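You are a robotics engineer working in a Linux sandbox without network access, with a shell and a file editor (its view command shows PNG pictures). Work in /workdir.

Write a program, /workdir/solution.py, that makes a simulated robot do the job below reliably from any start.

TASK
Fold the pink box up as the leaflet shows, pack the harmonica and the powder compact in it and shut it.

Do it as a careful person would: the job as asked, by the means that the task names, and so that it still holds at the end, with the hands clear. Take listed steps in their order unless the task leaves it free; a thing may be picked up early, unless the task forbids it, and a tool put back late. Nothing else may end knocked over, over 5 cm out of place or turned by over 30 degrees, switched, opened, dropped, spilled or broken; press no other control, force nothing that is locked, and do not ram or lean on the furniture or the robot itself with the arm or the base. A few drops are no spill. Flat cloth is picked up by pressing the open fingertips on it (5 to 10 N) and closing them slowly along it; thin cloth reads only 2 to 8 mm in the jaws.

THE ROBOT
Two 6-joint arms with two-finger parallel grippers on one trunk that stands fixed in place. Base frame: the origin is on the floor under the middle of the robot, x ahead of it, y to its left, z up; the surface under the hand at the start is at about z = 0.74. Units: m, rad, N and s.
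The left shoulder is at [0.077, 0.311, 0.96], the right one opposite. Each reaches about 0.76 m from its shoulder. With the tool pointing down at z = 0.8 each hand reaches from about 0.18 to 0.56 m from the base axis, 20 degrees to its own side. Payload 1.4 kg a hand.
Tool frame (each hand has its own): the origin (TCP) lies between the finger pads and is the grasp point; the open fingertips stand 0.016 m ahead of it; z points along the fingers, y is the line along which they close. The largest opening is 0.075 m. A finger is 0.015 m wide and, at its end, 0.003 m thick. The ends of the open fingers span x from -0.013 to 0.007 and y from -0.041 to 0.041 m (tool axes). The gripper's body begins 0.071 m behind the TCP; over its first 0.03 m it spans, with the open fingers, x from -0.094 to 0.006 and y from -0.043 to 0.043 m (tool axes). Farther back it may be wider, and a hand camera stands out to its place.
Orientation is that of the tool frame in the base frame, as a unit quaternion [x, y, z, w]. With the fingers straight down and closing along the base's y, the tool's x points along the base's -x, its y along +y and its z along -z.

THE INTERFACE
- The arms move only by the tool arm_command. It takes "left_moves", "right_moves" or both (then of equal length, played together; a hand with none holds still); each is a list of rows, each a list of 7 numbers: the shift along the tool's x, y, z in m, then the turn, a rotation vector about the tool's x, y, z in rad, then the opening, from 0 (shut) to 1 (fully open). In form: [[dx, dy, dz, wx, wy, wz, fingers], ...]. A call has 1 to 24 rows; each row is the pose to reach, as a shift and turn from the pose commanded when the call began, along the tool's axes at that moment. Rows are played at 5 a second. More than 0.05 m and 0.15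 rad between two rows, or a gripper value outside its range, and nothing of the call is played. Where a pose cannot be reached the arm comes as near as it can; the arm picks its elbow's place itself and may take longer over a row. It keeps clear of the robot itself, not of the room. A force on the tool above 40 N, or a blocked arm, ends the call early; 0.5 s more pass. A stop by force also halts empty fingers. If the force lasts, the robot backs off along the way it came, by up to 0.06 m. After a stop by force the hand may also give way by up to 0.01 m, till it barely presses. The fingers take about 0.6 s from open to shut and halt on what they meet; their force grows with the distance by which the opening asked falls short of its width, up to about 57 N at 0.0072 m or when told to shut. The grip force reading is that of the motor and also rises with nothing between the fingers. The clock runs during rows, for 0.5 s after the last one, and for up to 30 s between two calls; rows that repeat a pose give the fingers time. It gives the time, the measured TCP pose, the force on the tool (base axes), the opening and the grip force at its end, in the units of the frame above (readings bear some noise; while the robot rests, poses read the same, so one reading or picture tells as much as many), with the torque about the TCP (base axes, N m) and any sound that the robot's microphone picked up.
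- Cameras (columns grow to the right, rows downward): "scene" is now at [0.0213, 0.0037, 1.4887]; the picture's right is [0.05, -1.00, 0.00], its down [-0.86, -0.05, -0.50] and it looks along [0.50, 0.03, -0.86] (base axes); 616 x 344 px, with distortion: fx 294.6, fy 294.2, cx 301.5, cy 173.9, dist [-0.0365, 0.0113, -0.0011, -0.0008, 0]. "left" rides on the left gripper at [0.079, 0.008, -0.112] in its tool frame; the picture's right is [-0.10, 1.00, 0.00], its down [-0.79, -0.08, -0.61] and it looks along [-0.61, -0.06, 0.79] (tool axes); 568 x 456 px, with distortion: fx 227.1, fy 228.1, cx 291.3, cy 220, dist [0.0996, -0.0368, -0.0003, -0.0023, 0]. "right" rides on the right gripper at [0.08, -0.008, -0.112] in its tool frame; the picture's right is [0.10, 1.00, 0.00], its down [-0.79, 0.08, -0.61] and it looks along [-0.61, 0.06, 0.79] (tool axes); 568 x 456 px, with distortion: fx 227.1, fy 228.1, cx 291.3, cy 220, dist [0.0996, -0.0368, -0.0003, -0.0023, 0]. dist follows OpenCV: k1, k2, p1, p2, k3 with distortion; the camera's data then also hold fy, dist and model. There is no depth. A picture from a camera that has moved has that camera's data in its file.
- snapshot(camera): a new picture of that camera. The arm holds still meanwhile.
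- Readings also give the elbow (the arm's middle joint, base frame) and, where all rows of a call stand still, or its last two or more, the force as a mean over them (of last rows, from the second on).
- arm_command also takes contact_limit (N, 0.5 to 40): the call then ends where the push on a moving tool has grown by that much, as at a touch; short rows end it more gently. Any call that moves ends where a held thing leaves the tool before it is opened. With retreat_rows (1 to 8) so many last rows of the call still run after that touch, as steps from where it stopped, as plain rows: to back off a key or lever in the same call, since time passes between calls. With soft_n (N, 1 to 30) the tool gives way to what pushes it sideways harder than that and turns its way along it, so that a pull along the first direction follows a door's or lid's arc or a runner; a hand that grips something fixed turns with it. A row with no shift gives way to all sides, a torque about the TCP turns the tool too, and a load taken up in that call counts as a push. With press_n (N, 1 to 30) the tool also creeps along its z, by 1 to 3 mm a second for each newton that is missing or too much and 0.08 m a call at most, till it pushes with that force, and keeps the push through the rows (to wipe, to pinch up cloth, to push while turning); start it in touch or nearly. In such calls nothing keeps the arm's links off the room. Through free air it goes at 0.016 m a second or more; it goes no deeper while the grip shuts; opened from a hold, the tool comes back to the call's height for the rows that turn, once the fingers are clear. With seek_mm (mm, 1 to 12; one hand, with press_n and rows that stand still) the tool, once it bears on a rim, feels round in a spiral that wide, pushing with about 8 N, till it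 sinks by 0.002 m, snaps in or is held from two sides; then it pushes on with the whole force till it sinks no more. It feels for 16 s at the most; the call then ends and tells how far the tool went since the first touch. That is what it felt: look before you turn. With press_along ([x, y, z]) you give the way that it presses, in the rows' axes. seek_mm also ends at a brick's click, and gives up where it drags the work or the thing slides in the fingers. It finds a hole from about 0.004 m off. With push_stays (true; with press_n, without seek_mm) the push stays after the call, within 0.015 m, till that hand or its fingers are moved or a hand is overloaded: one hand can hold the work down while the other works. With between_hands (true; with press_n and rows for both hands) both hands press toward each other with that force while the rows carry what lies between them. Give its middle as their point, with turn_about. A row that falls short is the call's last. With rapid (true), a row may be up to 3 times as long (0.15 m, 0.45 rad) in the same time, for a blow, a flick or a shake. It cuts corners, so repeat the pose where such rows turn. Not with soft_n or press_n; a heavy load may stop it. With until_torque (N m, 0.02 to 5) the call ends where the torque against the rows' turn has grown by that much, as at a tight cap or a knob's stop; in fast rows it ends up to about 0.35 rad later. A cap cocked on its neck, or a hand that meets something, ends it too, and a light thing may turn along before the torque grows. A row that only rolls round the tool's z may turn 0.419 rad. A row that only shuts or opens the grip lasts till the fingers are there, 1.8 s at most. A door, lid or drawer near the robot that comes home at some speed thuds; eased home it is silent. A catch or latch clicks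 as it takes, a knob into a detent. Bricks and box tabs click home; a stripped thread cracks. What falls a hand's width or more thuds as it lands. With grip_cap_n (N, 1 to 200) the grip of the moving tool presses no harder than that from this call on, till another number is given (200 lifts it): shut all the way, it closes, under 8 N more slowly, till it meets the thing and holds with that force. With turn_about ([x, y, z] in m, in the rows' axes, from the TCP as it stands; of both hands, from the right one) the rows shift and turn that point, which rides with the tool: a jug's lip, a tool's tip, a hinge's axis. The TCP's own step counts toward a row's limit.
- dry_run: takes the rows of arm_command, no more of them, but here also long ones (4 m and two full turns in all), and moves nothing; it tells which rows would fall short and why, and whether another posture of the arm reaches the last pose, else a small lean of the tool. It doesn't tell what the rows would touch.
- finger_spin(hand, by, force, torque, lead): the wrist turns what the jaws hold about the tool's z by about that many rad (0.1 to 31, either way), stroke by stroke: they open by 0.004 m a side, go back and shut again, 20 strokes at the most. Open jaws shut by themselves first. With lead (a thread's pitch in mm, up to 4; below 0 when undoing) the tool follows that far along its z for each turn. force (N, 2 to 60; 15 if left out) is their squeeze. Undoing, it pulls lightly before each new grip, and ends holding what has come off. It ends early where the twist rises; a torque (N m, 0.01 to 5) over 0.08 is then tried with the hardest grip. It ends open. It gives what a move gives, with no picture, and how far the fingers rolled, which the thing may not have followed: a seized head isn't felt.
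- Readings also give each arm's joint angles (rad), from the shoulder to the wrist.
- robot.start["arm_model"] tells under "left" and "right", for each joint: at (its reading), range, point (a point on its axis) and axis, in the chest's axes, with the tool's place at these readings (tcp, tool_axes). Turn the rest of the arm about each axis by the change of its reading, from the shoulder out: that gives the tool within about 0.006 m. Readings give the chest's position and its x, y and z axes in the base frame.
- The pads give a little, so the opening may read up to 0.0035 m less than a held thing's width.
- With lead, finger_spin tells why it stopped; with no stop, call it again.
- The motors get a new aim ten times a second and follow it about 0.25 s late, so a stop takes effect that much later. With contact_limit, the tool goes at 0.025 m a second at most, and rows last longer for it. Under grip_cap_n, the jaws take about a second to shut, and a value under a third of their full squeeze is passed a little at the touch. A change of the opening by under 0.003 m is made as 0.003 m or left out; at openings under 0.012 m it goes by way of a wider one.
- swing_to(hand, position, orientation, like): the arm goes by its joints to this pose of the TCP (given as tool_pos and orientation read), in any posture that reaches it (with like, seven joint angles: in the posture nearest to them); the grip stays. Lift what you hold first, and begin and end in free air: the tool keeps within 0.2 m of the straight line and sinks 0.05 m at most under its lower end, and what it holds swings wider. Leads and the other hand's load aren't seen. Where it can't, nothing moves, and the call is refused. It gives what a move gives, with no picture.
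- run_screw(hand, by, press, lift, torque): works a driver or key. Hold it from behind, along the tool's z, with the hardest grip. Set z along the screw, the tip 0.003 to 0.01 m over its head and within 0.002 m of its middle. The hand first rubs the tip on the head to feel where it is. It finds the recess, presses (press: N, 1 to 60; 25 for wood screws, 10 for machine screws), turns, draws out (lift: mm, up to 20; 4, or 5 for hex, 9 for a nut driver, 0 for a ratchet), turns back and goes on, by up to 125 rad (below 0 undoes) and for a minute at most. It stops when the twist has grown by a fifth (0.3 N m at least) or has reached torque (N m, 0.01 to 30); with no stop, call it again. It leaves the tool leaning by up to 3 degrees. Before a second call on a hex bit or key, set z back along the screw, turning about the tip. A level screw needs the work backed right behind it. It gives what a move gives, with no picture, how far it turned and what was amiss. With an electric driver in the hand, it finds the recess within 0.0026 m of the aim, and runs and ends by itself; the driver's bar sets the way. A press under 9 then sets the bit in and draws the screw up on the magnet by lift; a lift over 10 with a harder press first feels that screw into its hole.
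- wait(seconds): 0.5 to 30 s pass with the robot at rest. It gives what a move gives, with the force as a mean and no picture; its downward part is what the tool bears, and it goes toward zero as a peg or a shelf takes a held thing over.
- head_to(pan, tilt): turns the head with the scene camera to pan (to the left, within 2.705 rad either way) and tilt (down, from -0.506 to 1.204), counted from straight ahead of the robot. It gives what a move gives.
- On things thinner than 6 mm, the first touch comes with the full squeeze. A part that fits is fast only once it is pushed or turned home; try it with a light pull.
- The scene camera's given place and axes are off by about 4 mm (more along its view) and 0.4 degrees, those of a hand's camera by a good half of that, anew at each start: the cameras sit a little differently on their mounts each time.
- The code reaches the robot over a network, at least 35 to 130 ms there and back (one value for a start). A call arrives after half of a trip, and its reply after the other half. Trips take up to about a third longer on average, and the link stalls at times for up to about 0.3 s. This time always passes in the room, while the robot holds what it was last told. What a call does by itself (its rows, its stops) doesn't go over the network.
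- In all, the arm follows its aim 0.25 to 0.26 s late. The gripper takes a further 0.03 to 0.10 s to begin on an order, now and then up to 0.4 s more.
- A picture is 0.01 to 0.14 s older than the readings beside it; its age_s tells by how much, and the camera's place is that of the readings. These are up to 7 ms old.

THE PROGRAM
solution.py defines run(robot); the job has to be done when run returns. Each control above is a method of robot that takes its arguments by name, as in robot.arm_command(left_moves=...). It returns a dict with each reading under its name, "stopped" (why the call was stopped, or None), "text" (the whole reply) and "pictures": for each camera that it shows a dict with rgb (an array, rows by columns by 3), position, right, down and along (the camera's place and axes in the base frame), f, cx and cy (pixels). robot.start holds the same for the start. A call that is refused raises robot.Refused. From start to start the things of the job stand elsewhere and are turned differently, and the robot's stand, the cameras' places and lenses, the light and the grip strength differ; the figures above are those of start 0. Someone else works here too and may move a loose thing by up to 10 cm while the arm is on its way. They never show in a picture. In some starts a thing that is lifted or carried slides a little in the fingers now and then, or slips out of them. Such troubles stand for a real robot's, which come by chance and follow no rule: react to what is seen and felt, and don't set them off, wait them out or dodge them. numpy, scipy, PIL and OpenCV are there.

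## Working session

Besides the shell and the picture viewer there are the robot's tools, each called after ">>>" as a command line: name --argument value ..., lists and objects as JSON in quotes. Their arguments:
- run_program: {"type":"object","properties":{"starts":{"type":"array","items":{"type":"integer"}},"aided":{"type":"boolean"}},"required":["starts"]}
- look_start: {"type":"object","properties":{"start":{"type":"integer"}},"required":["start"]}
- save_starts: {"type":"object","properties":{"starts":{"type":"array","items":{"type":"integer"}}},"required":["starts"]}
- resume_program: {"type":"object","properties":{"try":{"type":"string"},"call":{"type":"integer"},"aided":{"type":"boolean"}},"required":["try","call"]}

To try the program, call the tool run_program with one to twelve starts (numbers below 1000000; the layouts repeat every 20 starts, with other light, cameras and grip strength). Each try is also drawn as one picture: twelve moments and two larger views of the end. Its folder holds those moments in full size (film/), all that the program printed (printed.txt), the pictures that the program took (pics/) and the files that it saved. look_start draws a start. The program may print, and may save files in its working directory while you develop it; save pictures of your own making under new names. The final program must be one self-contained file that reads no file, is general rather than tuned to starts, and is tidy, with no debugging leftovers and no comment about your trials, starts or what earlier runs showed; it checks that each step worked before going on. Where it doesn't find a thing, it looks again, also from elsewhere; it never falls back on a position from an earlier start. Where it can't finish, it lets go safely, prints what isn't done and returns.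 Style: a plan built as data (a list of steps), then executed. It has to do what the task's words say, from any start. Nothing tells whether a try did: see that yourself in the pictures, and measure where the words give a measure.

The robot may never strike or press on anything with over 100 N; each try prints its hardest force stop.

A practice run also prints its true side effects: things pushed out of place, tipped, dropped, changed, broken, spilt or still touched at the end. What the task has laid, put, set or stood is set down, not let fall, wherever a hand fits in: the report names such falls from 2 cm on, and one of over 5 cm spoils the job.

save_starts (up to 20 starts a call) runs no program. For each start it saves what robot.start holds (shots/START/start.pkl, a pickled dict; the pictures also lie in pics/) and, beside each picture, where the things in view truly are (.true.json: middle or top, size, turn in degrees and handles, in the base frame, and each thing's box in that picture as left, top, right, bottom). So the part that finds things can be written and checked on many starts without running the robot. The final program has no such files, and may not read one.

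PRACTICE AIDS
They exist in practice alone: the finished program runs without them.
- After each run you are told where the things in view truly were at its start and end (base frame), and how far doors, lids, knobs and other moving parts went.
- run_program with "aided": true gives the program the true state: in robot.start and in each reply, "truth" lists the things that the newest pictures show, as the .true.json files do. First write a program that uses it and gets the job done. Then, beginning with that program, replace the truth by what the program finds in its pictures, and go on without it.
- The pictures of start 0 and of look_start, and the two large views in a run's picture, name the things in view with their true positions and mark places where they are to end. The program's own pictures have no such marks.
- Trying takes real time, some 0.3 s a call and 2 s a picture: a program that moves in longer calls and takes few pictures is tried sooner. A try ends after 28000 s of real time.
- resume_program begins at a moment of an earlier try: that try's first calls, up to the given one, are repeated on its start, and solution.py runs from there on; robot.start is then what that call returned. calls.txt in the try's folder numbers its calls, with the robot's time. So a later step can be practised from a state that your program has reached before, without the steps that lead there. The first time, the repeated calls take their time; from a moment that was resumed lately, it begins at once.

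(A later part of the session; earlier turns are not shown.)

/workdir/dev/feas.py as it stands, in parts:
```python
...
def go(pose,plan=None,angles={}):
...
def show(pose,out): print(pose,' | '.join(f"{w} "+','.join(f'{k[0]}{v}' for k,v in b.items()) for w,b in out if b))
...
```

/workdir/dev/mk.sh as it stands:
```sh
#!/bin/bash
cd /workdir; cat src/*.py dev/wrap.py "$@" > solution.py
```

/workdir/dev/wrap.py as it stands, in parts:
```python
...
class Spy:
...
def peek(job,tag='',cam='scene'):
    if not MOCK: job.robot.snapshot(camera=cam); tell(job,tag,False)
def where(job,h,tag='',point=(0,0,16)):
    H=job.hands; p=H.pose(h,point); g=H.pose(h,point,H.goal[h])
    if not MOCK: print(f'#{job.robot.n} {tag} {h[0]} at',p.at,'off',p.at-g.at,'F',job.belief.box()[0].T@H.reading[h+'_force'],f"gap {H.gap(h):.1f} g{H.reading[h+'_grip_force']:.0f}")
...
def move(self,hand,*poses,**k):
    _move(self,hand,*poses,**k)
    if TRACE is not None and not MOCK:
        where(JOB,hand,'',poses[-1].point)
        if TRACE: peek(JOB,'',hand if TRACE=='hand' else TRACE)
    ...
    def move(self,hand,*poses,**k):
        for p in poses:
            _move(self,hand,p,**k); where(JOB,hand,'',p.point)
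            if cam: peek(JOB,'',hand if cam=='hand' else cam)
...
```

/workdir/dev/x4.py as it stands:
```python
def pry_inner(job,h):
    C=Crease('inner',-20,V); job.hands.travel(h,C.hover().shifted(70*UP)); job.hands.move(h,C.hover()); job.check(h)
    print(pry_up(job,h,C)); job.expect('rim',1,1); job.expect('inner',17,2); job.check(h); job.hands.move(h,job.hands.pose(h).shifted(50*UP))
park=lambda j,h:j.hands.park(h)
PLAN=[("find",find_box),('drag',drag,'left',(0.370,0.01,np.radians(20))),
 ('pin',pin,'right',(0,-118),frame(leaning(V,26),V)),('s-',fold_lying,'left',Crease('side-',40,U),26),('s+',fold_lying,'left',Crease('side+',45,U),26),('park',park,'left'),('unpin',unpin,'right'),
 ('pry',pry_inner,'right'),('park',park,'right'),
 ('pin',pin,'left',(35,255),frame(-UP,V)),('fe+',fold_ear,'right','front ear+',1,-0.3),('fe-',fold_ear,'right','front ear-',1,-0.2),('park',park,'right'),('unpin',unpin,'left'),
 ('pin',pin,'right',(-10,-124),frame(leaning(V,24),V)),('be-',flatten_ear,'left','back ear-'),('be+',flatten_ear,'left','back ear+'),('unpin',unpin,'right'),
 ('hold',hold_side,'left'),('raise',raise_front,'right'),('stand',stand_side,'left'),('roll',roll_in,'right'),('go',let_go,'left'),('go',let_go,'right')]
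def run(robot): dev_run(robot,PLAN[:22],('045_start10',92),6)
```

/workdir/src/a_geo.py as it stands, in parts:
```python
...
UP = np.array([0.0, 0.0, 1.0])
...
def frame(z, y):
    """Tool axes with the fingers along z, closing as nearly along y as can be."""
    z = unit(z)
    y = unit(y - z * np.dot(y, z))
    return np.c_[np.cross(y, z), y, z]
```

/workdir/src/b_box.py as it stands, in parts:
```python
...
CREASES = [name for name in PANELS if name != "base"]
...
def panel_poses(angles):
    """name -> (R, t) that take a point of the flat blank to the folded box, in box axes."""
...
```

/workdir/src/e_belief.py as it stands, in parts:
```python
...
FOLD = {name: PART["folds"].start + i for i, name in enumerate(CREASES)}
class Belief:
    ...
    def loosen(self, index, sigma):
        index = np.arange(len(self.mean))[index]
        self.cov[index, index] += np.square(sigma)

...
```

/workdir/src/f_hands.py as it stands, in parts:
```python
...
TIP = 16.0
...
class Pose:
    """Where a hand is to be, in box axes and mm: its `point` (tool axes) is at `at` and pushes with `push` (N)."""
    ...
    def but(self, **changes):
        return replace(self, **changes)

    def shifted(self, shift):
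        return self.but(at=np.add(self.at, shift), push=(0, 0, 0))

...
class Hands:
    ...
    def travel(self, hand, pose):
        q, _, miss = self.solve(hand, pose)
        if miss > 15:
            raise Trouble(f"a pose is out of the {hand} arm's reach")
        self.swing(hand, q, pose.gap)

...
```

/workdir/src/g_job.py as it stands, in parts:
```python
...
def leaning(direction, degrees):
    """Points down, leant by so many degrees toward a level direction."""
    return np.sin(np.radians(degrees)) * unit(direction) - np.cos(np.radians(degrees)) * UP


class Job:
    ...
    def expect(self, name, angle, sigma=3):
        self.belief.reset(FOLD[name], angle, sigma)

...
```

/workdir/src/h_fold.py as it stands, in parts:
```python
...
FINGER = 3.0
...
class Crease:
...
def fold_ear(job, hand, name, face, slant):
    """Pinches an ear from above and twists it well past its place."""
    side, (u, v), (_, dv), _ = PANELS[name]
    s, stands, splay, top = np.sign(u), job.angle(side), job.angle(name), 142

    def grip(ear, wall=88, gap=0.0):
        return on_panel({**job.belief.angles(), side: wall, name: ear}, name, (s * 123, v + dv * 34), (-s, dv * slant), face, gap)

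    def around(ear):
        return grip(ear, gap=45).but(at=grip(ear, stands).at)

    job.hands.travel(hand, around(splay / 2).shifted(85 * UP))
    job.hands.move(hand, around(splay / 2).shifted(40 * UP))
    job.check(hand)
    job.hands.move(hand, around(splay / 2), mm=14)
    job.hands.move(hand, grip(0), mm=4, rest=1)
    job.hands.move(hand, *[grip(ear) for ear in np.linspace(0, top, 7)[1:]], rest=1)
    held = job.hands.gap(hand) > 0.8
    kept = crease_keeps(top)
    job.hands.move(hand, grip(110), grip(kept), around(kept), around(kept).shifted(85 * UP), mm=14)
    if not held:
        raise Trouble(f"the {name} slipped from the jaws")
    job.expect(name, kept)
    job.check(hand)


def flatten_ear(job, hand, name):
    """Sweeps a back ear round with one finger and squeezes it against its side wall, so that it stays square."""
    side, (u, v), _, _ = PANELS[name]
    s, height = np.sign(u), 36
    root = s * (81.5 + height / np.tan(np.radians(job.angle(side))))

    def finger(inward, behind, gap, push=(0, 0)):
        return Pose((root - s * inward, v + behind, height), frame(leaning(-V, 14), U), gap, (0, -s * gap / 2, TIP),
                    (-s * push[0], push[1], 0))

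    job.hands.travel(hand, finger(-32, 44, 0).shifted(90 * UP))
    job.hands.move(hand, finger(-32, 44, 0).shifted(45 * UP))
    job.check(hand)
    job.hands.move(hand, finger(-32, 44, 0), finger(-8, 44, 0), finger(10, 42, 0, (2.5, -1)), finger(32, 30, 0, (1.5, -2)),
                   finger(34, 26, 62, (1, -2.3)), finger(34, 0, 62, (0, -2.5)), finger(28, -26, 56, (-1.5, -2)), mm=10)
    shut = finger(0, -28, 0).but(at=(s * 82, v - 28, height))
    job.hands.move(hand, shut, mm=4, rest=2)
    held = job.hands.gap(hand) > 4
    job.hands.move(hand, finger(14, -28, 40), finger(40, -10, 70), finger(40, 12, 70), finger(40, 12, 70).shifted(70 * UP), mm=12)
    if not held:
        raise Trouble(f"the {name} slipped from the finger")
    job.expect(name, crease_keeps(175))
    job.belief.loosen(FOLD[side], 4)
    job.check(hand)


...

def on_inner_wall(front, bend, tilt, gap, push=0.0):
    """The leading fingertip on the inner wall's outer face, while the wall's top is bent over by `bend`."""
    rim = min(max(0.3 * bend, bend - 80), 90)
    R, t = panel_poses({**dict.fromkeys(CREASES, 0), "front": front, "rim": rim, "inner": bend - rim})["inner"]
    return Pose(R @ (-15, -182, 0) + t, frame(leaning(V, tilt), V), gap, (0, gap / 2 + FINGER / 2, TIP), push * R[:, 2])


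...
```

>>> resume_program --try "045_start10" --call 92 --aided true

```text
start 10: the program ran to its end; ended at 296 s after 86 calls; force stops 0; side effects: parcel box right side is still touched; parcel box left front ear is still touched; parcel box inner is still touched; picture: runs/046_start10/film.png
truly, at the start (base frame, m): pink box middle [0.351, 0.054, 0.741], turned 23.0 degrees; harmonica middle [0.589, 0.187, 0.749], turned -7.0 degrees; pink box inside top [0.35, 0.056, 0.743], turned 23.0 degrees; powder compact middle [0.608, -0.156, 0.748], turned -63.0 degrees; cedar ring middle [0.335, 0.505, 0.79], turned -81.0 degrees; folded orange t-shirt middle [0.336, 0.51, 0.771], turned -89.0 degrees; folded red t-shirt middle [0.335, 0.502, 0.75], turned -91.0 degrees; pink box left front ear middle [0.29, -0.084, 0.741], turned to -0.0 degrees (shut 90.0, open 0.0); pink box wall top middle [0.406, -0.074, 0.741], turned to -0.0 degrees (shut 90.0, open 0.0); pink box inner wall middle [0.419, -0.104, 0.741], turned to -0.0 degrees (shut 90.0, open 0.0); pink box front wall middle [0.393, -0.044, 0.741], turned to -0.0 degrees (shut 90.0, open 0.0); pink box left side middle [0.249, 0.01, 0.741], turned to -0.0 degrees (shut 90.0, open 0.0); pink box right front ear middle [0.494, 0.004, 0.741], turned to -0.0 degrees (shut 90.0, open 0.0); pink box lid flap middle [0.232, 0.333, 0.741], turned to 0.0 degrees (shut 90.0, open 0.0); pink box left back ear middle [0.209, 0.105, 0.741], turned to 0.0 degrees (shut 90.0, open 0.0); blue shorts middle [0.571, 0.48, 0.775], its own corners (two of the hem, then the upper outer ends) [[0.522, 0.496, 0.745], [0.564, 0.38, 0.745], [0.605, 0.428, 0.745], [0.602, 0.473, 0.745]], the middle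 of its top edge [0.665, 0.509, 0.749], 26% lying open
truly, at the end (base frame, m): pink box middle [0.372, 0.02, 0.742], turned 21.0 degrees; harmonica middle [0.589, 0.187, 0.749], turned -7.0 degrees; pink box inside top [0.371, 0.022, 0.743], turned 21.0 degrees; powder compact middle [0.608, -0.156, 0.748], turned -63.0 degrees; pink box wall top middle [0.414, -0.087, 0.791], turned to 2.1 degrees (shut 90.0, open 0.0); pink box front wall middle [0.406, -0.068, 0.765], turned to 51.1 degrees (shut 90.0, open 0.0); pink box right side middle [0.448, 0.05, 0.771], turned to 90.3 degrees (shut 90.0, open 0.0); pink box inner wall middle [0.414, -0.089, 0.822], turned to 37.8 degrees (shut 90.0, open 0.0); pink box left front ear middle [0.341, -0.079, 0.779], turned to 72.8 degrees (shut 90.0, open 0.0); pink box right back ear middle [0.394, 0.107, 0.771], turned to 91.6 degrees (shut 90.0, open 0.0); pink box right front ear middle [0.447, -0.03, 0.771], turned to 87.5 degrees (shut 90.0, open 0.0); pink box back wall middle [0.333, 0.119, 0.742], turned to 0.1 degrees (shut 90.0, open 0.0); pink box left side middle [0.287, -0.013, 0.77], turned to 70.9 degrees (shut 90.0, open 0.0); pink box left back ear middle [0.287, 0.065, 0.78], turned to 92.3 degrees (shut 90.0, open 0.0); pink box right lid wing middle [0.388, 0.253, 0.742], turned to 0.2 degrees (shut 90.0, open 0.0); pink box lid middle [0.297, 0.214, 0.742], turned to -0.1 degrees (shut 90.0, open 0.0)
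truly, parts that move: pink box left front ear turns from 90 (shut) to 0 (open) degrees: -0 at the start, -38.7 to 141.2 on the way, 72.8 at the end; pink box wall top turns from 90 (shut) to 0 (open) degrees: -0 at the start, -0.5 to 12.8 on the way, 2.1 at the end; pink box inner wall turns from 90 (shut) to 0 (open) degrees: -0 at the start, -0 to 80.9 on the way, 37.8 at the end; pink box front wall turns from 90 (shut) to 0 (open) degrees: -0 at the start, -0.5 to 90.4 on the way, 51.1 at the end; pink box left side turns from 90 (shut) to 0 (open) degrees: -0 at the start, -0 to 152.1 on the way, 70.9 at the end; pink box right front ear turns from 90 (shut) to 0 (open) degrees: -0 at the start, -36.2 to 141.9 on the way, 87.5 at the end; pink box lid flap turns from 90 (shut) to 0 (open) degrees: 0 at the start, 0 to 0.2 on the way, 0.2 at the end; pink box left back ear turns from 90 (shut) to 0 (open) degrees: 0 at the start, -39 to 172.1 on the way, 92.3 at the end
== 6 unpin @92 t=145.6
== 7 pry @94 t=150.6
#97 r(196, 271) box(371,20,22) err[ 0.  -2.5 -0. ]
True
#104 r(184, 262) box(371,21,22) err[ 1.1 -4.1 -0.5] inner=19/19
== 8 park @105 t=168.2
== 9 pin @106 t=170.2
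== 10 fe+ @109 t=176.3
#113 r(131, 369) box(371,21,22) err[-1.  -1.6 -0. ]
#119 r(148, 199) box(371,21,22) err[ 2.4 -4.5 -0.8] fe+=75/74
== 11 fe- @119 t=198.4
#122 r(84, 177) box(371,20,22) err[ 1.3 -4.2 -0.4]
#128 r(194, 308) box(371,20,22) err[ 0.2 -5.5 -0.6] fe-=75/74
== 12 park @128 t=218.3
== 13 unpin @129 t=221.0
== 14 pin @131 t=225.3
== 15 be- @134 t=232.1
#137 l(110, 236) box(371,20,22) err[ 0.  -7.6 -0.6]
#141 l(145, 237) box(374,21,20) err[ 0.3 -7.   0.3] be-=92/93 s-=77/81
== 16 be+ @141 t=246.6
#144 l(111, 256) box(374,21,20) err[ 1.1 -5.4  0.1]
#148 l(141, 229) box(371,20,21) err[ 2.4 -4.5  0.1] be+=92/93 s+=78/81
== 17 unpin @148 t=260.4
== 18 hold @150 t=265.6
#153 l(71, 139) box(371,20,21) err[ 3.4 -5.8  0.2]
== 19 raise @156 t=273.8
#160 lift r at [-15.9 -59.8  99. ] off [-0.9  4.6 -0.4] F [ 3.3 -2.8  0.9] gap 0.0 g39
#161  box(372,20,21) inner=35 rim=10 front=82 fe-=87 fe+=87
== 20 stand @161 t=284.3
== 21 roll @162 t=285.8
#163 roll r at [-14.9 -41.   93. ] off [ 0.1  5.4 -1.8] F [ 3.9 -3.3  2.2] gap 0.0 g39
#164  box(372,20,21) inner=41 s+=90 rim=13 front=90 fe-=92 fe+=90
#165 roll r at [-15.1 -24.5  86.8] off [-0.1 12.8  4.9] F [ 0.  -0.2  6.5] gap 19.5 g0
#166  box(372,20,21) inner=69 rim=9 fe-=89
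#167 roll r at [-14.   -8.2  82.4] off [ 1.  25.6 14.2] F [-3.9  2.8 10.5] gap 49.0 g0
#168  box(372,20,21) inner=81
#169 roll r at [-23.4 -65.2  31.6] off [ -8.4 -30.1 -22.6] F [3.2 0.5 0.9] gap 65.5 g0
#170  box(372,20,21) rim=3 front=39 inner=46 fe-=75 fe+=86
#171 roll r at [-26.2 -74.3  22.4] off [-11.2 -34.4 -18.4] F [0.8 0.2 1.7] gap 56.0 g0
#172  box(372,20,21) front=42 inner=44
#173 roll r at [-26.2 -82.3  22.8] off [-11.2 -30.6  -4.3] F [ 0.7 -0.5  3.7] gap 41.0 g5
#174  box(372,20,21) inner=47
#175 roll r at [-25.9 -93.7  30. ] off [-10.9 -25.7   9. ] F [-0.6 -3.3  7.2] gap 33.5 g50
#176  box(372,20,21) front=50 inner=39 fe-=73 s-=71
#177 squeeze r at [ -25.9 -100.3   31.7] off [-10.9 -27.3   9.7] F [-6.8 -6.5  4.7] gap 33.5 g52
#178  box(372,20,21)
== end @178 t=296.1
```

```bash
cd /workdir; python3 - <<'E'
s=open('src/h_fold.py').read()
s=s.replace("finger(34, 26, 62, (1, -2.3)), finger(34, 0, 62, (0, -2.5)), finger(28, -26, 56, (-1.5, -2)), mm=10)","finger(34, 26, 48, (1, -2.3)), finger(33, 0, 43, (0, -2.5)), finger(25, -26, 29, (0, -1.5)), mm=10)")
s=s.replace("(s * 82, v - 28, height)","(s * 80, v - 28, height)")
s=s.replace("finger(14, -28, 40), finger(40, -10, 70), finger(40, 12, 70), finger(40, 12, 70).shifted(70 * UP), mm=12)","finger(16, -28, 18), finger(38, -12, 41), finger(40, 12, 48), finger(40, 12, 56).shifted(70 * UP), mm=10)")
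a=s.index('def on_inner_wall')
s=s[:a]+'''def on_inner_wall(front, bend, tilt, gap, push=(0, 0, 0)):
    """The leading fingertip on the inner wall's outer face, while the wall's top is bent over by `bend`."""
    rim = max(min(0.3 * bend, 12), 2 * (bend - 138))
    R, t = panel_poses({**dict.fromkeys(CREASES, 0), "front": front, "rim": rim, "inner": bend - rim})["inner"]
    return Pose(R @ (-15, -180, 0) + t, frame(leaning(V, tilt), V), gap, (0, gap / 2 + FINGER / 2, TIP), push)


def raise_front(job, hand):
    """Gets under the pried inner wall and pushes the front wall up by it."""
    start = on_inner_wall(0, 0, 45, 0).but(at=(-15, -196, 8))
    job.hands.travel(hand, start.shifted((0, -30, 90)))
    job.hands.move(hand, start.shifted((0, -22, 15)))
    job.hands.move(hand, start.shifted((0, -15, 0)), start, mm=6)
    job.hands.move(hand, *[on_inner_wall(front, bend, 45, gap, 2.5 * leaning(V, 180 - front - bend)) for front, bend, gap in (
        (8, 32, 0), (20, 36, 0), (40, 38, 0), (55, 40, 45), (70, 40, 70), (82, 42, 70))], mm=10); where(job, hand, 'lift'); peek(job)


def roll_in(job, hand):
    """Rolls the inner wall in with one finger and squeezes it home."""
    for bend, tilt, gap, ahead, down in ((50, 40, 70, 3, 3), (70, 28, 66, 1, 6), (90, 16, 58, 1, 8), (108, 10, 44, 2, 8), (125, 5, 36, 3, 7),
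                                         (142, 0, 27, 4, 5), (160, 0, 17, 5, 3), (178, 0, 6, 6, 3)):
        pose = on_inner_wall(90, bend, tilt, gap, ahead * V - down * UP)
        job.hands.move(hand, pose, mm=8); where(job, hand, 'roll', pose.point); peek(job)
    job.hands.move(hand, pose.but(gap=0, point=(0, 0, TIP), at=(-15, -73, 22)), rest=3); where(job, hand, 'squeeze'); peek(job)
'''
open('src/h_fold.py','w').write(s)
E
sed -i "s/^def run.*/def run(robot): dev_run(robot,PLAN[:24],('046_start10',134),15)/" dev/x4.py; dev/mk.sh dev/x4.py;  OMP_NUM_THREADS=1 python3 dev/feas.py 370,10,20 v
```

```text
True
(370.0, 10.0, 20.0) be- s13
```

>>> resume_program --try "046_start10" --call 134 --aided true

```text
start 10: the program ran to its end; ended at 312 s after 52 calls; force stops 0; side effects: none; picture: runs/047_start10/film.png
truly, at the start (base frame, m): pink box middle [0.351, 0.054, 0.741], turned 23.0 degrees; harmonica middle [0.589, 0.187, 0.749], turned -7.0 degrees; pink box inside top [0.35, 0.056, 0.743], turned 23.0 degrees; powder compact middle [0.608, -0.156, 0.748], turned -63.0 degrees; cedar ring middle [0.335, 0.505, 0.79], turned -81.0 degrees; folded orange t-shirt middle [0.336, 0.51, 0.771], turned -89.0 degrees; folded red t-shirt middle [0.335, 0.502, 0.75], turned -91.0 degrees; pink box left front ear middle [0.29, -0.084, 0.741], turned to -0.0 degrees (shut 90.0, open 0.0); pink box wall top middle [0.406, -0.074, 0.741], turned to -0.0 degrees (shut 90.0, open 0.0); pink box inner wall middle [0.419, -0.104, 0.741], turned to -0.0 degrees (shut 90.0, open 0.0); pink box front wall middle [0.393, -0.044, 0.741], turned to -0.0 degrees (shut 90.0, open 0.0); pink box left side middle [0.249, 0.01, 0.741], turned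 to -0.0 degrees (shut 90.0, open 0.0); pink box right front ear middle [0.494, 0.004, 0.741], turned to -0.0 degrees (shut 90.0, open 0.0); pink box lid flap middle [0.232, 0.333, 0.741], turned to 0.0 degrees (shut 90.0, open 0.0); pink box left back ear middle [0.209, 0.105, 0.741], turned to 0.0 degrees (shut 90.0, open 0.0); blue shorts middle [0.571, 0.48, 0.775], its own corners (two of the hem, then the upper outer ends) [[0.522, 0.496, 0.745], [0.564, 0.38, 0.745], [0.605, 0.428, 0.745], [0.602, 0.473, 0.745]], the middle of its top edge [0.665, 0.509, 0.749], 26% lying open
truly, at the end (base frame, m): pink box middle [0.366, 0.043, 0.741], turned 18.0 degrees; harmonica middle [0.589, 0.187, 0.749], turned -7.0 degrees; pink box inside top [0.365, 0.044, 0.743], turned 18.0 degrees; powder compact middle [0.608, -0.156, 0.748], turned -63.0 degrees; cedar block middle [0.295, -0.435, 0.779], turned -73.0 degrees; brush middle [0.37, -0.435, 0.784], turned -88.0 degrees; folded grey shorts middle [0.336, -0.432, 0.763], turned -89.0 degrees; cedar ring middle [0.335, 0.505, 0.79], turned -81.0 degrees; pink box lid flap middle [0.271, 0.331, 0.742], turned to 0.2 degrees (shut 90.0, open 0.0); folded black shorts middle [0.323, -0.442, 0.747], turned -91.0 degrees; folded orange t-shirt middle [0.336, 0.51, 0.771], turned -89.0 degrees; pink box lid middle [0.301, 0.24, 0.741], turned to -0.0 degrees (shut 90.0, open 0.0); folded red t-shirt middle [0.335, 0.502, 0.75], turned -91.0 degrees; pink box right lid wing middle [0.394, 0.274, 0.742], turned to 0.2 degrees (shut 90.0, open 0.0); pink box left lid wing middle [0.206, 0.212, 0.742], turned to 0.2 degrees (shut 90.0, open 0.0); pink box back wall middle [0.333, 0.144, 0.741], turned to 0.0 degrees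 (shut 90.0, open 0.0)
truly, parts that move: pink box left front ear turns from 90 (shut) to 0 (open) degrees: -0 at the start, -18.4 to 141.2 on the way, 85.5 at the end; pink box wall top turns from 90 (shut) to 0 (open) degrees: -0 at the start, -1 to 15.5 on the way, 3.5 at the end; pink box inner wall turns from 90 (shut) to 0 (open) degrees: -0 at the start, -0 to 138 on the way, 79 at the end; pink box front wall turns from 90 (shut) to 0 (open) degrees: -0 at the start, -0.5 to 91.4 on the way, 51.2 at the end; pink box left side turns from 90 (shut) to 0 (open) degrees: -0 at the start, -0 to 88.6 on the way, 87.7 at the end; pink box right front ear turns from 90 (shut) to 0 (open) degrees: -0 at the start, -17.3 to 141.9 on the way, 85.1 at the end; pink box lid flap turns from 90 (shut) to 0 (open) degrees: 0 at the start, 0 to 0.2 on the way, 0.2 at the end; pink box left back ear turns from 90 (shut) to 0 (open) degrees: 0 at the start, -18.6 to 172.1 on the way, 91.2 at the end
== 15 be- @134 t=232.1
#137 l(117, 235) box(371,20,22) err[-0.4 -7.7 -0.7]
#141 l(164, 245) box(376,21,20) err[-0.3 -7.8 -0.8] be-=92/93 s-=79/83
== 16 be+ @141 t=247.7
#144 l(112, 253) box(376,21,20) err[ 2.4 -4.7 -0.7]
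#148 l(143, 234) box(374,20,21) err[ 2.5 -4.2 -0.8] be+=92/93 s+=83/87
== 17 unpin @148 t=262.3
== 18 hold @150 t=267.6
#153 l(90, 190) box(374,20,21) err[ 3.7 -7.4 -2. ]
== 19 raise @156 t=275.3
#160 lift r at [-14.8 -86.5  75.6] off [0.2 3.8 2.6] F [ 3.5 -1.5  1.2] gap 70.0 g0
#161  box(372,22,19) rim=13 inner=43 s+=75 front=72 fe-=84 fe+=84 s-=77
== 20 stand @161 t=285.9
== 21 roll @162 t=287.4
#163 roll r at [-14.4 -38.9  96.3] off [0.6 8.4 3.7] F [ 3.5 -2.1  1.5] gap 70.3 g1
#164  box(372,22,19) s+=89 front=85 fe-=88 fe+=89
#165 roll r at [-15.2 -39.6  75.1] off [-0.2  0.7 -6.5] F [-5.5  0.1  2.9] gap 67.5 g1
#166  box(372,22,19) rim=15 inner=74 front=81
#167 roll r at [-15.  -30.   67.6] off [-0.   7.5 -1.2] F [-4.6 -0.2  7.1] gap 58.0 g1
#168  box(372,22,19) rim=13 inner=80 front=89 fe-=103
#169 roll r at [-14.5 -27.1  65.4] off [ 0.5 11.9  8.3] F [-5.1 -1.9 10.4] gap 43.7 g1
#170  box(372,22,19) front=90 fe-=106 s-=79
#171 roll r at [-15.  -30.5  64.5] off [ 0.  13.  17.4] F [ 1.8 -4.  15.3] gap 38.2 g10
#172  box(372,22,19) inner=88 rim=7 fe+=96
#173 roll r at [-14.4 -35.9  63.4] off [ 0.6 14.9 24.6] F [-6.8 -7.9 14.1] gap 32.5 g30
#174  box(372,22,19) inner=90 fe+=114
#175 roll r at [-15.1 -42.8  62.3] off [-0.1 14.6 31.5] F [-1.3 -6.4 17.1] gap 27.2 g51
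#176  box(372,22,19) rim=4 inner=96 fe+=117 s-=82
#177 roll r at [-14.7 -48.7  61.8] off [ 0.3 18.1 37.5] F [ 2.8 -6.4 19.5] gap 24.3 g51
#178  box(372,22,19) inner=99
#179 squeeze r at [-15.  -55.6  60.2] off [ 0.  17.4 38.2] F [ 0.6 -5.8 20.5] gap 20.8 g50
#180  box(372,22,19) rim=0 inner=105 fe-=103 s-=84
== 22 go @180 t=298.7
== 23 go @183 t=306.4
== end @186 t=312.3
```

```bash
cd /workdir
python3 - <<'E'
s=open('src/h_fold.py').read()
s=s.replace("""finger(40, 12, 48), finger(40, 12, 56).shifted(70 * UP), mm=10)
""","""finger(40, 12, 48), finger(40, 12, 60).shifted(40 * UP),
                   finger(40, -40, 60).shifted(40 * UP), finger(40, -40, 60), mm=12)
    job.hands.move(hand, finger(50, -40, 44, (2, 0)), mm=4, rest=1)
    job.hands.move(hand, finger(40, -40, 66), finger(40, -40, 66).shifted(70 * UP), mm=12)
""")
s=s.replace("    job.belief.loosen(FOLD[side], 4)\n","    job.expect(side, 87)\n")
s=s.replace("""((50, 40, 70, 3, 3), (70, 28, 66, 1, 6), (90, 16, 58, 1, 8), (108, 10, 44, 2, 8), (125, 5, 36, 3, 7),
                                         (142, 0, 27, 4, 5), (160, 0, 17, 5, 3), (178, 0, 6, 6, 3))""","""((50, 40, 70, 2, 3), (70, 28, 66, 1, 6), (90, 16, 58, 0, 8), (108, 10, 44, 0, 8), (125, 5, 36, 1, 7),
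                                         (142, 0, 27, 2, 5), (160, 0, 17, 3, 3), (178, 0, 6, 4, 3))""")
open('src/h_fold.py','w').write(s)
E
sed -i "s/PLAN\[:24\]/PLAN[:22]/" dev/x4.py; dev/mk.sh dev/x4.py;  OMP_NUM_THREADS=1 python3 dev/feas.py 370,10,20 v
```

```text
True
(370.0, 10.0, 20.0) be- s13
```

>>> resume_program --try "046_start10" --call 134 --aided true

```text
start 10: the program ran to its end; ended at 307 s after 50 calls; force stops 0; side effects: parcel box front is still touched; parcel box roll is still touched; parcel box inner is still touched; parcel box right side is still touched; picture: runs/048_start10/film.png
truly, at the start (base frame, m): pink box middle [0.351, 0.054, 0.741], turned 23.0 degrees; harmonica middle [0.589, 0.187, 0.749], turned -7.0 degrees; pink box inside top [0.35, 0.056, 0.743], turned 23.0 degrees; powder compact middle [0.608, -0.156, 0.748], turned -63.0 degrees; cedar ring middle [0.335, 0.505, 0.79], turned -81.0 degrees; folded orange t-shirt middle [0.336, 0.51, 0.771], turned -89.0 degrees; folded red t-shirt middle [0.335, 0.502, 0.75], turned -91.0 degrees; pink box left front ear middle [0.29, -0.084, 0.741], turned to -0.0 degrees (shut 90.0, open 0.0); pink box wall top middle [0.406, -0.074, 0.741], turned to -0.0 degrees (shut 90.0, open 0.0); pink box inner wall middle [0.419, -0.104, 0.741], turned to -0.0 degrees (shut 90.0, open 0.0); pink box front wall middle [0.393, -0.044, 0.741], turned to -0.0 degrees (shut 90.0, open 0.0); pink box left side middle [0.249, 0.01, 0.741], turned to -0.0 degrees (shut 90.0, open 0.0); pink box right front ear middle [0.494, 0.004, 0.741], turned to -0.0 degrees (shut 90.0, open 0.0); pink box lid flap middle [0.232, 0.333, 0.741], turned to 0.0 degrees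 (shut 90.0, open 0.0); pink box left back ear middle [0.209, 0.105, 0.741], turned to 0.0 degrees (shut 90.0, open 0.0); blue shorts middle [0.571, 0.48, 0.775], its own corners (two of the hem, then the upper outer ends) [[0.522, 0.496, 0.745], [0.564, 0.38, 0.745], [0.605, 0.428, 0.745], [0.602, 0.473, 0.745]], the middle of its top edge [0.665, 0.509, 0.749], 26% lying open
truly, at the end (base frame, m): pink box middle [0.373, 0.02, 0.741], turned 20.0 degrees; harmonica middle [0.589, 0.187, 0.749], turned -7.0 degrees; pink box inside top [0.372, 0.021, 0.743], turned 20.0 degrees; powder compact middle [0.608, -0.156, 0.748], turned -63.0 degrees; pink box wall top middle [0.399, -0.051, 0.804], turned to -3.8 degrees (shut 90.0, open 0.0); pink box inner wall middle [0.39, -0.027, 0.794], turned to 119.0 degrees (shut 90.0, open 0.0); pink box right side middle [0.449, 0.048, 0.771], turned to 90.6 degrees (shut 90.0, open 0.0); pink box front wall middle [0.399, -0.051, 0.771], turned to 90.8 degrees (shut 90.0, open 0.0); pink box right back ear middle [0.396, 0.106, 0.771], turned to 92.0 degrees (shut 90.0, open 0.0); pink box left front ear middle [0.346, -0.065, 0.773], turned to 95.5 degrees (shut 90.0, open 0.0); pink box right front ear middle [0.445, -0.022, 0.771], turned to 106.5 degrees (shut 90.0, open 0.0); pink box left side middle [0.294, -0.009, 0.771], turned to 85.1 degrees (shut 90.0, open 0.0); pink box back wall middle [0.335, 0.119, 0.741], turned to 0.1 degrees (shut 90.0, open 0.0); pink box left back ear middle [0.296, 0.069, 0.773], turned to 90.1 degrees (shut 90.0, open 0.0); pink box right lid wing middle [0.392, 0.252, 0.742], turned to 0.2 degrees (shut 90.0, open 0.0); pink box lid middle [0.3, 0.214, 0.742], turned to -0.1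 degrees (shut 90.0, open 0.0)
truly, parts that move: pink box left front ear turns from 90 (shut) to 0 (open) degrees: -0 at the start, -0 to 102.5 on the way, 95.5 at the end; pink box wall top turns from 90 (shut) to 0 (open) degrees: -0 at the start, -3.8 to 15.7 on the way, -3.8 at the end; pink box inner wall turns from 90 (shut) to 0 (open) degrees: -0 at the start, -0 to 119 on the way, 119 at the end; pink box front wall turns from 90 (shut) to 0 (open) degrees: -0 at the start, -0.1 to 91 on the way, 90.8 at the end; pink box left side turns from 90 (shut) to 0 (open) degrees: -0 at the start, -0 to 91.9 on the way, 85.1 at the end; pink box right front ear turns from 90 (shut) to 0 (open) degrees: -0 at the start, -0 to 110.2 on the way, 106.5 at the end; pink box lid flap turns from 90 (shut) to 0 (open) degrees: 0 at the start, 0 to 0.2 on the way, 0.2 at the end; pink box left back ear turns from 90 (shut) to 0 (open) degrees: 0 at the start, -18.5 to 172.1 on the way, 90.1 at the end
== 15 be- @134 t=232.1
#137 l(109, 236) box(371,20,22) err[ 0.1 -7.5 -0.7]
#143 l(103, 190) box(378,22,19) err[ 0.2 -9.  -0. ] be-=90/93
== 16 be+ @143 t=251.8
#146 l(119, 255) box(378,22,19) err[ 1.2 -7.8 -0.2]
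#152 l(143, 262) box(374,20,20) err[ 3.2 -7.  -0.2] be+=92/93
== 17 unpin @152 t=270.9
== 18 hold @154 t=276.2
#157 l(96, 170) box(374,20,20) err[ 0.9 -8.2  0.2]
== 19 raise @160 t=284.4
#164 lift r at [-15.3 -86.7  76.4] off [-0.3  3.6  3.4] F [ 4.1 -3.2  1. ] gap 70.0 g0
#165  box(373,20,20) rim=12 inner=40 s+=75 front=76 fe-=86 fe+=85 s-=79
== 20 stand @165 t=295.0
== 21 roll @166 t=296.5
#167 roll r at [-15.1 -42.1  96.8] off [-0.1  5.2  4.2] F [ 4.  -1.7  2.4] gap 70.0 g2
#168  box(373,20,20) s+=89 front=87 fe-=89 fe+=89
#169 roll r at [-15.1 -37.2  77.7] off [-0.1  3.1 -3.8] F [ 4.9 -0.4  3. ] gap 67.3 g2
#170  box(373,20,20) rim=16 inner=65
#171 roll r at [-15.  -36.7  66. ] off [ 0.   0.8 -2.9] F [-0.6  0.4  6.9] gap 57.8 g1
#172  box(373,20,20) rim=14 inner=86 fe-=96
#173 roll r at [-15.6 -32.8  61.2] off [-0.6  6.1  4.1] F [-4.1 -0.1  8.6] gap 44.2 g1
#174  box(373,20,20) rim=12 inner=88 front=90 fe-=102 s-=82
#175 roll r at [-15.9 -34.7  59.1] off [-0.8  8.7 12. ] F [-4.1 -2.3 11.9] gap 38.5 g14
#176  box(373,20,20) rim=6 inner=97
#177 roll r at [-15.2 -41.7  59.5] off [-0.2  9.1 20.8] F [-6.2 -5.1 12.8] gap 30.7 g20
#178  box(373,20,20) rim=4 inner=103 fe-=100 fe+=95
#179 roll r at [-15.6 -48.6  58.6] off [-0.6  8.8 27.7] F [-1.1 -4.2 15.9] gap 24.0 g36
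#180  box(373,20,20) rim=-1 inner=112 fe+=110 s-=84
#181 roll r at [-15.1 -55.3  58.6] off [-0.1 11.5 34.3] F [ 2.3 -3.2 18.7] gap 21.5 g51
#182  box(373,20,20) rim=-3 inner=115 fe-=97
#183 squeeze r at [-15.  -61.3  58.7] off [ 0.  11.7 36.7] F [ 2.5 -4.8 19.3] gap 18.7 g51
#184  box(373,20,20) inner=119 fe-=96 fe+=107
== end @184 t=307.1
```

```bash
cd /workdir; sed -i "s/job.angle(name), 142/job.angle(name), 163/; s/(s \* 123, v + dv \* 34)/(s * 123, v + dv * 38)/" src/h_fold.py; dev/mk.sh dev/x4.py; cat > /tmp/f.py <<'E'
import sys; sys.argv=['x','v']; sys.path.insert(0,'/workdir/dev')
from feas import *
U,V,UP=G['U'],G['V'],G['UP']
A={'side+':87,'side-':87,'front ear+':-17,'front ear-':-17}
for n in('front ear+','front ear-'):
  for face in (1,-1):
    for sl in(-0.45,-0.3,-0.15,0,0.2):
        show((n,face,sl),go((371,10,20),[('pin',G['pin'],'left',(35,255),G['frame'](-UP,V)),('fe',G['fold_ear'],'right',n,face,sl)],A))
E
OMP_NUM_THREADS=1 python3 /tmp/f.py
```

```text
('front ear+', 1, -0.45) 
('front ear+', 1, -0.3) 
('front ear+', 1, -0.15) 
('front ear+', 1, 0) fe m-3
     fe 45 48 r [ 46. -74.  44.] [-0.23, -0.01, -0.97] [0.56, 1.32, 0.46, 1.51, 1.53, 0.18]
('front ear+', 1, 0.2) fe m-48
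     fe 56 221 r [ 72. -36.  43.] [0.09, -0.39, -0.92] [0.23, 1.35, 1.28, 1.51, 0.06, 2.03]
('front ear+', -1, -0.45) fe m-221,t-40
     fe 55 214 r [ 72. -36.  43.] [0.05, -0.27, -0.96] [0.23, 1.34, 1.3, 1.51, 0.06, 2.03]
('front ear+', -1, -0.3) fe m-214,t-40
     fe 57 207 r [ 72. -36.  43.] [0.01, -0.14, -0.99] [0.22, 1.34, 1.32, 1.51, 0.06, 2.03]
('front ear+', -1, -0.15) fe m-207,t-41
     fe 56 200 r [ 72. -36.  43.] [-0.03, 0.0, -1.0] [0.22, 1.34, 1.33, 1.51, 0.06, 2.03]
('front ear+', -1, 0) fe m-200,t-42
     fe 57 192 r [ 72. -36.  43.] [-0.09, 0.19, -0.98] [0.22, 1.33, 1.35, 1.51, 0.06, 2.03]
('front ear+', -1, 0.2) fe m-192,t-43
     fe 4 10 r [-46. -76. 130.] [-0.38, 0.03, -0.93] [0.56, 0.89, 1.02, 1.51, 1.46, 0.28]
('front ear-', 1, -0.45) fe m-10
('front ear-', 1, -0.3) 
('front ear-', 1, -0.15) 
('front ear-', 1, 0) 
('front ear-', 1, 0.2) 
     fe 51 137 r [-72. -36.  43.] [-0.09, -0.39, -0.92] [1.3, 1.13, 1.57, 1.51, 2.54, -2.03]
('front ear-', -1, -0.45) fe m-137,s-42
     fe 51 140 r [-72. -36.  43.] [-0.05, -0.27, -0.96] [1.3, 1.12, 1.57, 1.51, 2.55, -2.03]
('front ear-', -1, -0.3) fe m-140,s-43
     fe 50 144 r [-72. -36.  43.] [-0.01, -0.14, -0.99] [1.31, 1.1, 1.6, 1.47, 2.56, -2.03]
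('front ear-', -1, -0.15) fe m-144,s-46
     fe 48 148 r [-72. -36.  43.] [0.03, 0.0, -1.0] [1.33, 0.99, 1.74, 1.25, 2.54, -2.03]
('front ear-', -1, 0) fe m-148,s-39
     fe 47 153 r [-72. -36.  43.] [0.09, 0.19, -0.98] [1.35, 0.84, 1.94, 0.94, 2.51, -2.03]
('front ear-', -1, 0.2) fe m-153,s-49
```

```bash
cd /workdir; sed -i "s/^def run.*/def run(robot): dev_run(robot,PLAN[:22],('046_start10',109),10)/; s/'front ear+',1,-0.3/'front ear+',1,-0.25/" dev/x4.py; dev/mk.sh dev/x4.py
```

```text
(no output)
```

>>> resume_program --try "046_start10" --call 109 --aided true

```text
start 10: the program ran to its end; ended at 307 s after 75 calls; force stops 0; side effects: parcel box right side is still touched; picture: runs/049_start10/film.png
truly, at the start (base frame, m): pink box middle [0.351, 0.054, 0.741], turned 23.0 degrees; harmonica middle [0.589, 0.187, 0.749], turned -7.0 degrees; pink box inside top [0.35, 0.056, 0.743], turned 23.0 degrees; powder compact middle [0.608, -0.156, 0.748], turned -63.0 degrees; cedar ring middle [0.335, 0.505, 0.79], turned -81.0 degrees; folded orange t-shirt middle [0.336, 0.51, 0.771], turned -89.0 degrees; folded red t-shirt middle [0.335, 0.502, 0.75], turned -91.0 degrees; pink box left front ear middle [0.29, -0.084, 0.741], turned to -0.0 degrees (shut 90.0, open 0.0); pink box wall top middle [0.406, -0.074, 0.741], turned to -0.0 degrees (shut 90.0, open 0.0); pink box inner wall middle [0.419, -0.104, 0.741], turned to -0.0 degrees (shut 90.0, open 0.0); pink box front wall middle [0.393, -0.044, 0.741], turned to -0.0 degrees (shut 90.0, open 0.0); pink box left side middle [0.249, 0.01, 0.741], turned to -0.0 degrees (shut 90.0, open 0.0); pink box right front ear middle [0.494, 0.004, 0.741], turned to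 -0.0 degrees (shut 90.0, open 0.0); pink box lid flap middle [0.232, 0.333, 0.741], turned to 0.0 degrees (shut 90.0, open 0.0); pink box left back ear middle [0.209, 0.105, 0.741], turned to 0.0 degrees (shut 90.0, open 0.0); blue shorts middle [0.571, 0.48, 0.775], its own corners (two of the hem, then the upper outer ends) [[0.522, 0.496, 0.745], [0.564, 0.38, 0.745], [0.605, 0.428, 0.745], [0.602, 0.473, 0.745]], the middle of its top edge [0.665, 0.509, 0.749], 26% lying open
truly, at the end (base frame, m): pink box middle [0.361, 0.018, 0.741], turned 20.0 degrees; pink box inside top [0.36, 0.02, 0.743], turned 20.0 degrees; powder compact middle [0.608, -0.156, 0.748], turned -63.0 degrees; pink box right side middle [0.438, 0.047, 0.771], turned to 89.3 degrees (shut 90.0, open 0.0); pink box left front ear middle [0.337, -0.07, 0.772], turned to 86.9 degrees (shut 90.0, open 0.0); pink box right back ear middle [0.385, 0.104, 0.771], turned to 91.4 degrees (shut 90.0, open 0.0); pink box front wall middle [0.398, -0.081, 0.742], turned to 0.7 degrees (shut 90.0, open 0.0); pink box right front ear middle [0.437, -0.036, 0.771], turned to 82.8 degrees (shut 90.0, open 0.0); pink box wall top middle [0.409, -0.112, 0.743], turned to 2.2 degrees (shut 90.0, open 0.0); pink box inner wall middle [0.412, -0.121, 0.771], turned to 75.9 degrees (shut 90.0, open 0.0); pink box left side middle [0.284, -0.01, 0.771], turned to 88.4 degrees (shut 90.0, open 0.0); pink box back wall middle [0.324, 0.118, 0.742], turned to 0.1 degrees (shut 90.0, open 0.0); pink box left back ear middle [0.286, 0.069, 0.772], turned to 89.8 degrees (shut 90.0, open 0.0); pink box right lid wing middle [0.381, 0.25, 0.742], turned to 0.2 degrees (shut 90.0, open 0.0); pink box lid middle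 [0.289, 0.213, 0.742], turned to -0.1 degrees (shut 90.0, open 0.0); pink box left lid wing middle [0.195, 0.181, 0.742], turned to 0.2 degrees (shut 90.0, open 0.0)
truly, parts that move: pink box left front ear turns from 90 (shut) to 0 (open) degrees: -0 at the start, -18.4 to 162.4 on the way, 86.9 at the end; pink box wall top turns from 90 (shut) to 0 (open) degrees: -0 at the start, -0.5 to 11.2 on the way, 2.2 at the end; pink box inner wall turns from 90 (shut) to 0 (open) degrees: -0 at the start, -0 to 142.3 on the way, 75.9 at the end; pink box front wall turns from 90 (shut) to 0 (open) degrees: -0 at the start, -0.5 to 2.6 on the way, 0.7 at the end; pink box left side turns from 90 (shut) to 0 (open) degrees: -0 at the start, -0 to 91.9 on the way, 88.4 at the end; pink box right front ear turns from 90 (shut) to 0 (open) degrees: -0 at the start, -17.3 to 153.8 on the way, 82.8 at the end; pink box lid flap turns from 90 (shut) to 0 (open) degrees: 0 at the start, 0 to 0.2 on the way, 0.2 at the end; pink box left back ear turns from 90 (shut) to 0 (open) degrees: 0 at the start, -18.6 to 172.1 on the way, 89.8 at the end
== 10 fe+ @109 t=176.3
#113 r(124, 383) box(371,21,22) err[-0.7 -1.3 -0. ]
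#119 r(157, 186) box(364,20,20) err[ 2.5 -4.5 -0.2] fe+=83/86
== 11 fe- @119 t=198.9
#122 r(92, 180) box(364,20,20) err[ 0.9 -5.2  0. ] fe+=83/87
#128 r(204, 332) box(363,20,20) err[ 0.8 -6.3 -0.2] fe-=87/86 fe+=83/87
== 12 park @128 t=218.6
== 13 unpin @129 t=221.3
== 14 pin @131 t=225.6
== 15 be- @134 t=232.1
#137 l(113, 234) box(363,20,20) err[-0.2 -8.3 -0.2]
#143 l(125, 189) box(365,20,20) err[ 0.4 -8.7 -0.7] fe+=83/87 be-=90/93
== 16 be+ @143 t=252.0
#146 l(117, 258) box(365,20,20) err[ 1.1 -7.  -1. ] fe+=83/87
#152 l(140, 254) box(363,19,20) err[ 2.2 -7.5 -0.1] fe+=83/87 be+=92/93
== 17 unpin @152 t=270.8
== 18 hold @154 t=275.6
#157 l(103, 174) box(363,19,20) err[ 1.7 -7.   0.3] fe+=83/87
== 19 raise @160 t=283.8
#164 lift r at [-14.2 -88.2  77.3] off [0.8 2.1 4.3] F [ 2.3 -2.7  1.4] gap 70.5 g0
#165  box(361,18,20) s+=75 inner=108 rim=11
== 20 stand @165 t=294.4
== 21 roll @166 t=295.9
#167 roll r at [-15.  -48.9  87.7] off [-0.  -1.7 -4.9] F [ 5.9 -1.7  0.6] gap 70.5 g0
#168  box(361,18,20) s+=89 inner=123
#169 roll r at [-17.3 -49.7  65.8] off [ -2.3  -9.3 -15.8] F [-0.4 -1.7  1.2] gap 67.5 g0
#170  box(361,18,20) rim=9
#171 roll r at [-18.8 -55.6  47.6] off [ -3.8 -18.  -21.2] F [-1.9 -3.   1.4] gap 57.5 g0
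#172  box(361,18,20) inner=119
#173 roll r at [-17.9 -61.1  36.3] off [ -2.9 -22.1 -20.8] F [ 0.8 -2.5  0.9] gap 44.0 g1
#174  box(361,18,20) inner=130 front=2 rim=11
#175 roll r at [-20.7 -55.8  30.7] off [ -5.7 -12.3 -16.4] F [-6.3 -2.6  0.7] gap 36.2 g1
#176  box(361,18,20) inner=142
#177 roll r at [-18.  -45.1  27.4] off [ -3.    5.7 -11.3] F [-4.4 -0.7  0. ] gap 27.5 g0
#178  box(361,18,20) inner=77 rim=2
#179 roll r at [-14.2 -45.5  23.7] off [ 0.8 11.9 -7.1] F [ 1.6 -0.5  1.1] gap 17.5 g0
#180  box(361,18,20)
#181 roll r at [-12.2 -48.1  19.5] off [ 2.8 18.7 -4.8] F [ 0.5 -0.2  1. ] gap 5.0 g0
#182  box(361,18,20) front=1
#183 squeeze r at [-11.8 -54.5  18.3] off [ 3.2 18.5 -3.7] F [-0.2 -0.3  2.1] gap 0.0 g39
#184  box(361,18,20)
== end @184 t=307.0
```

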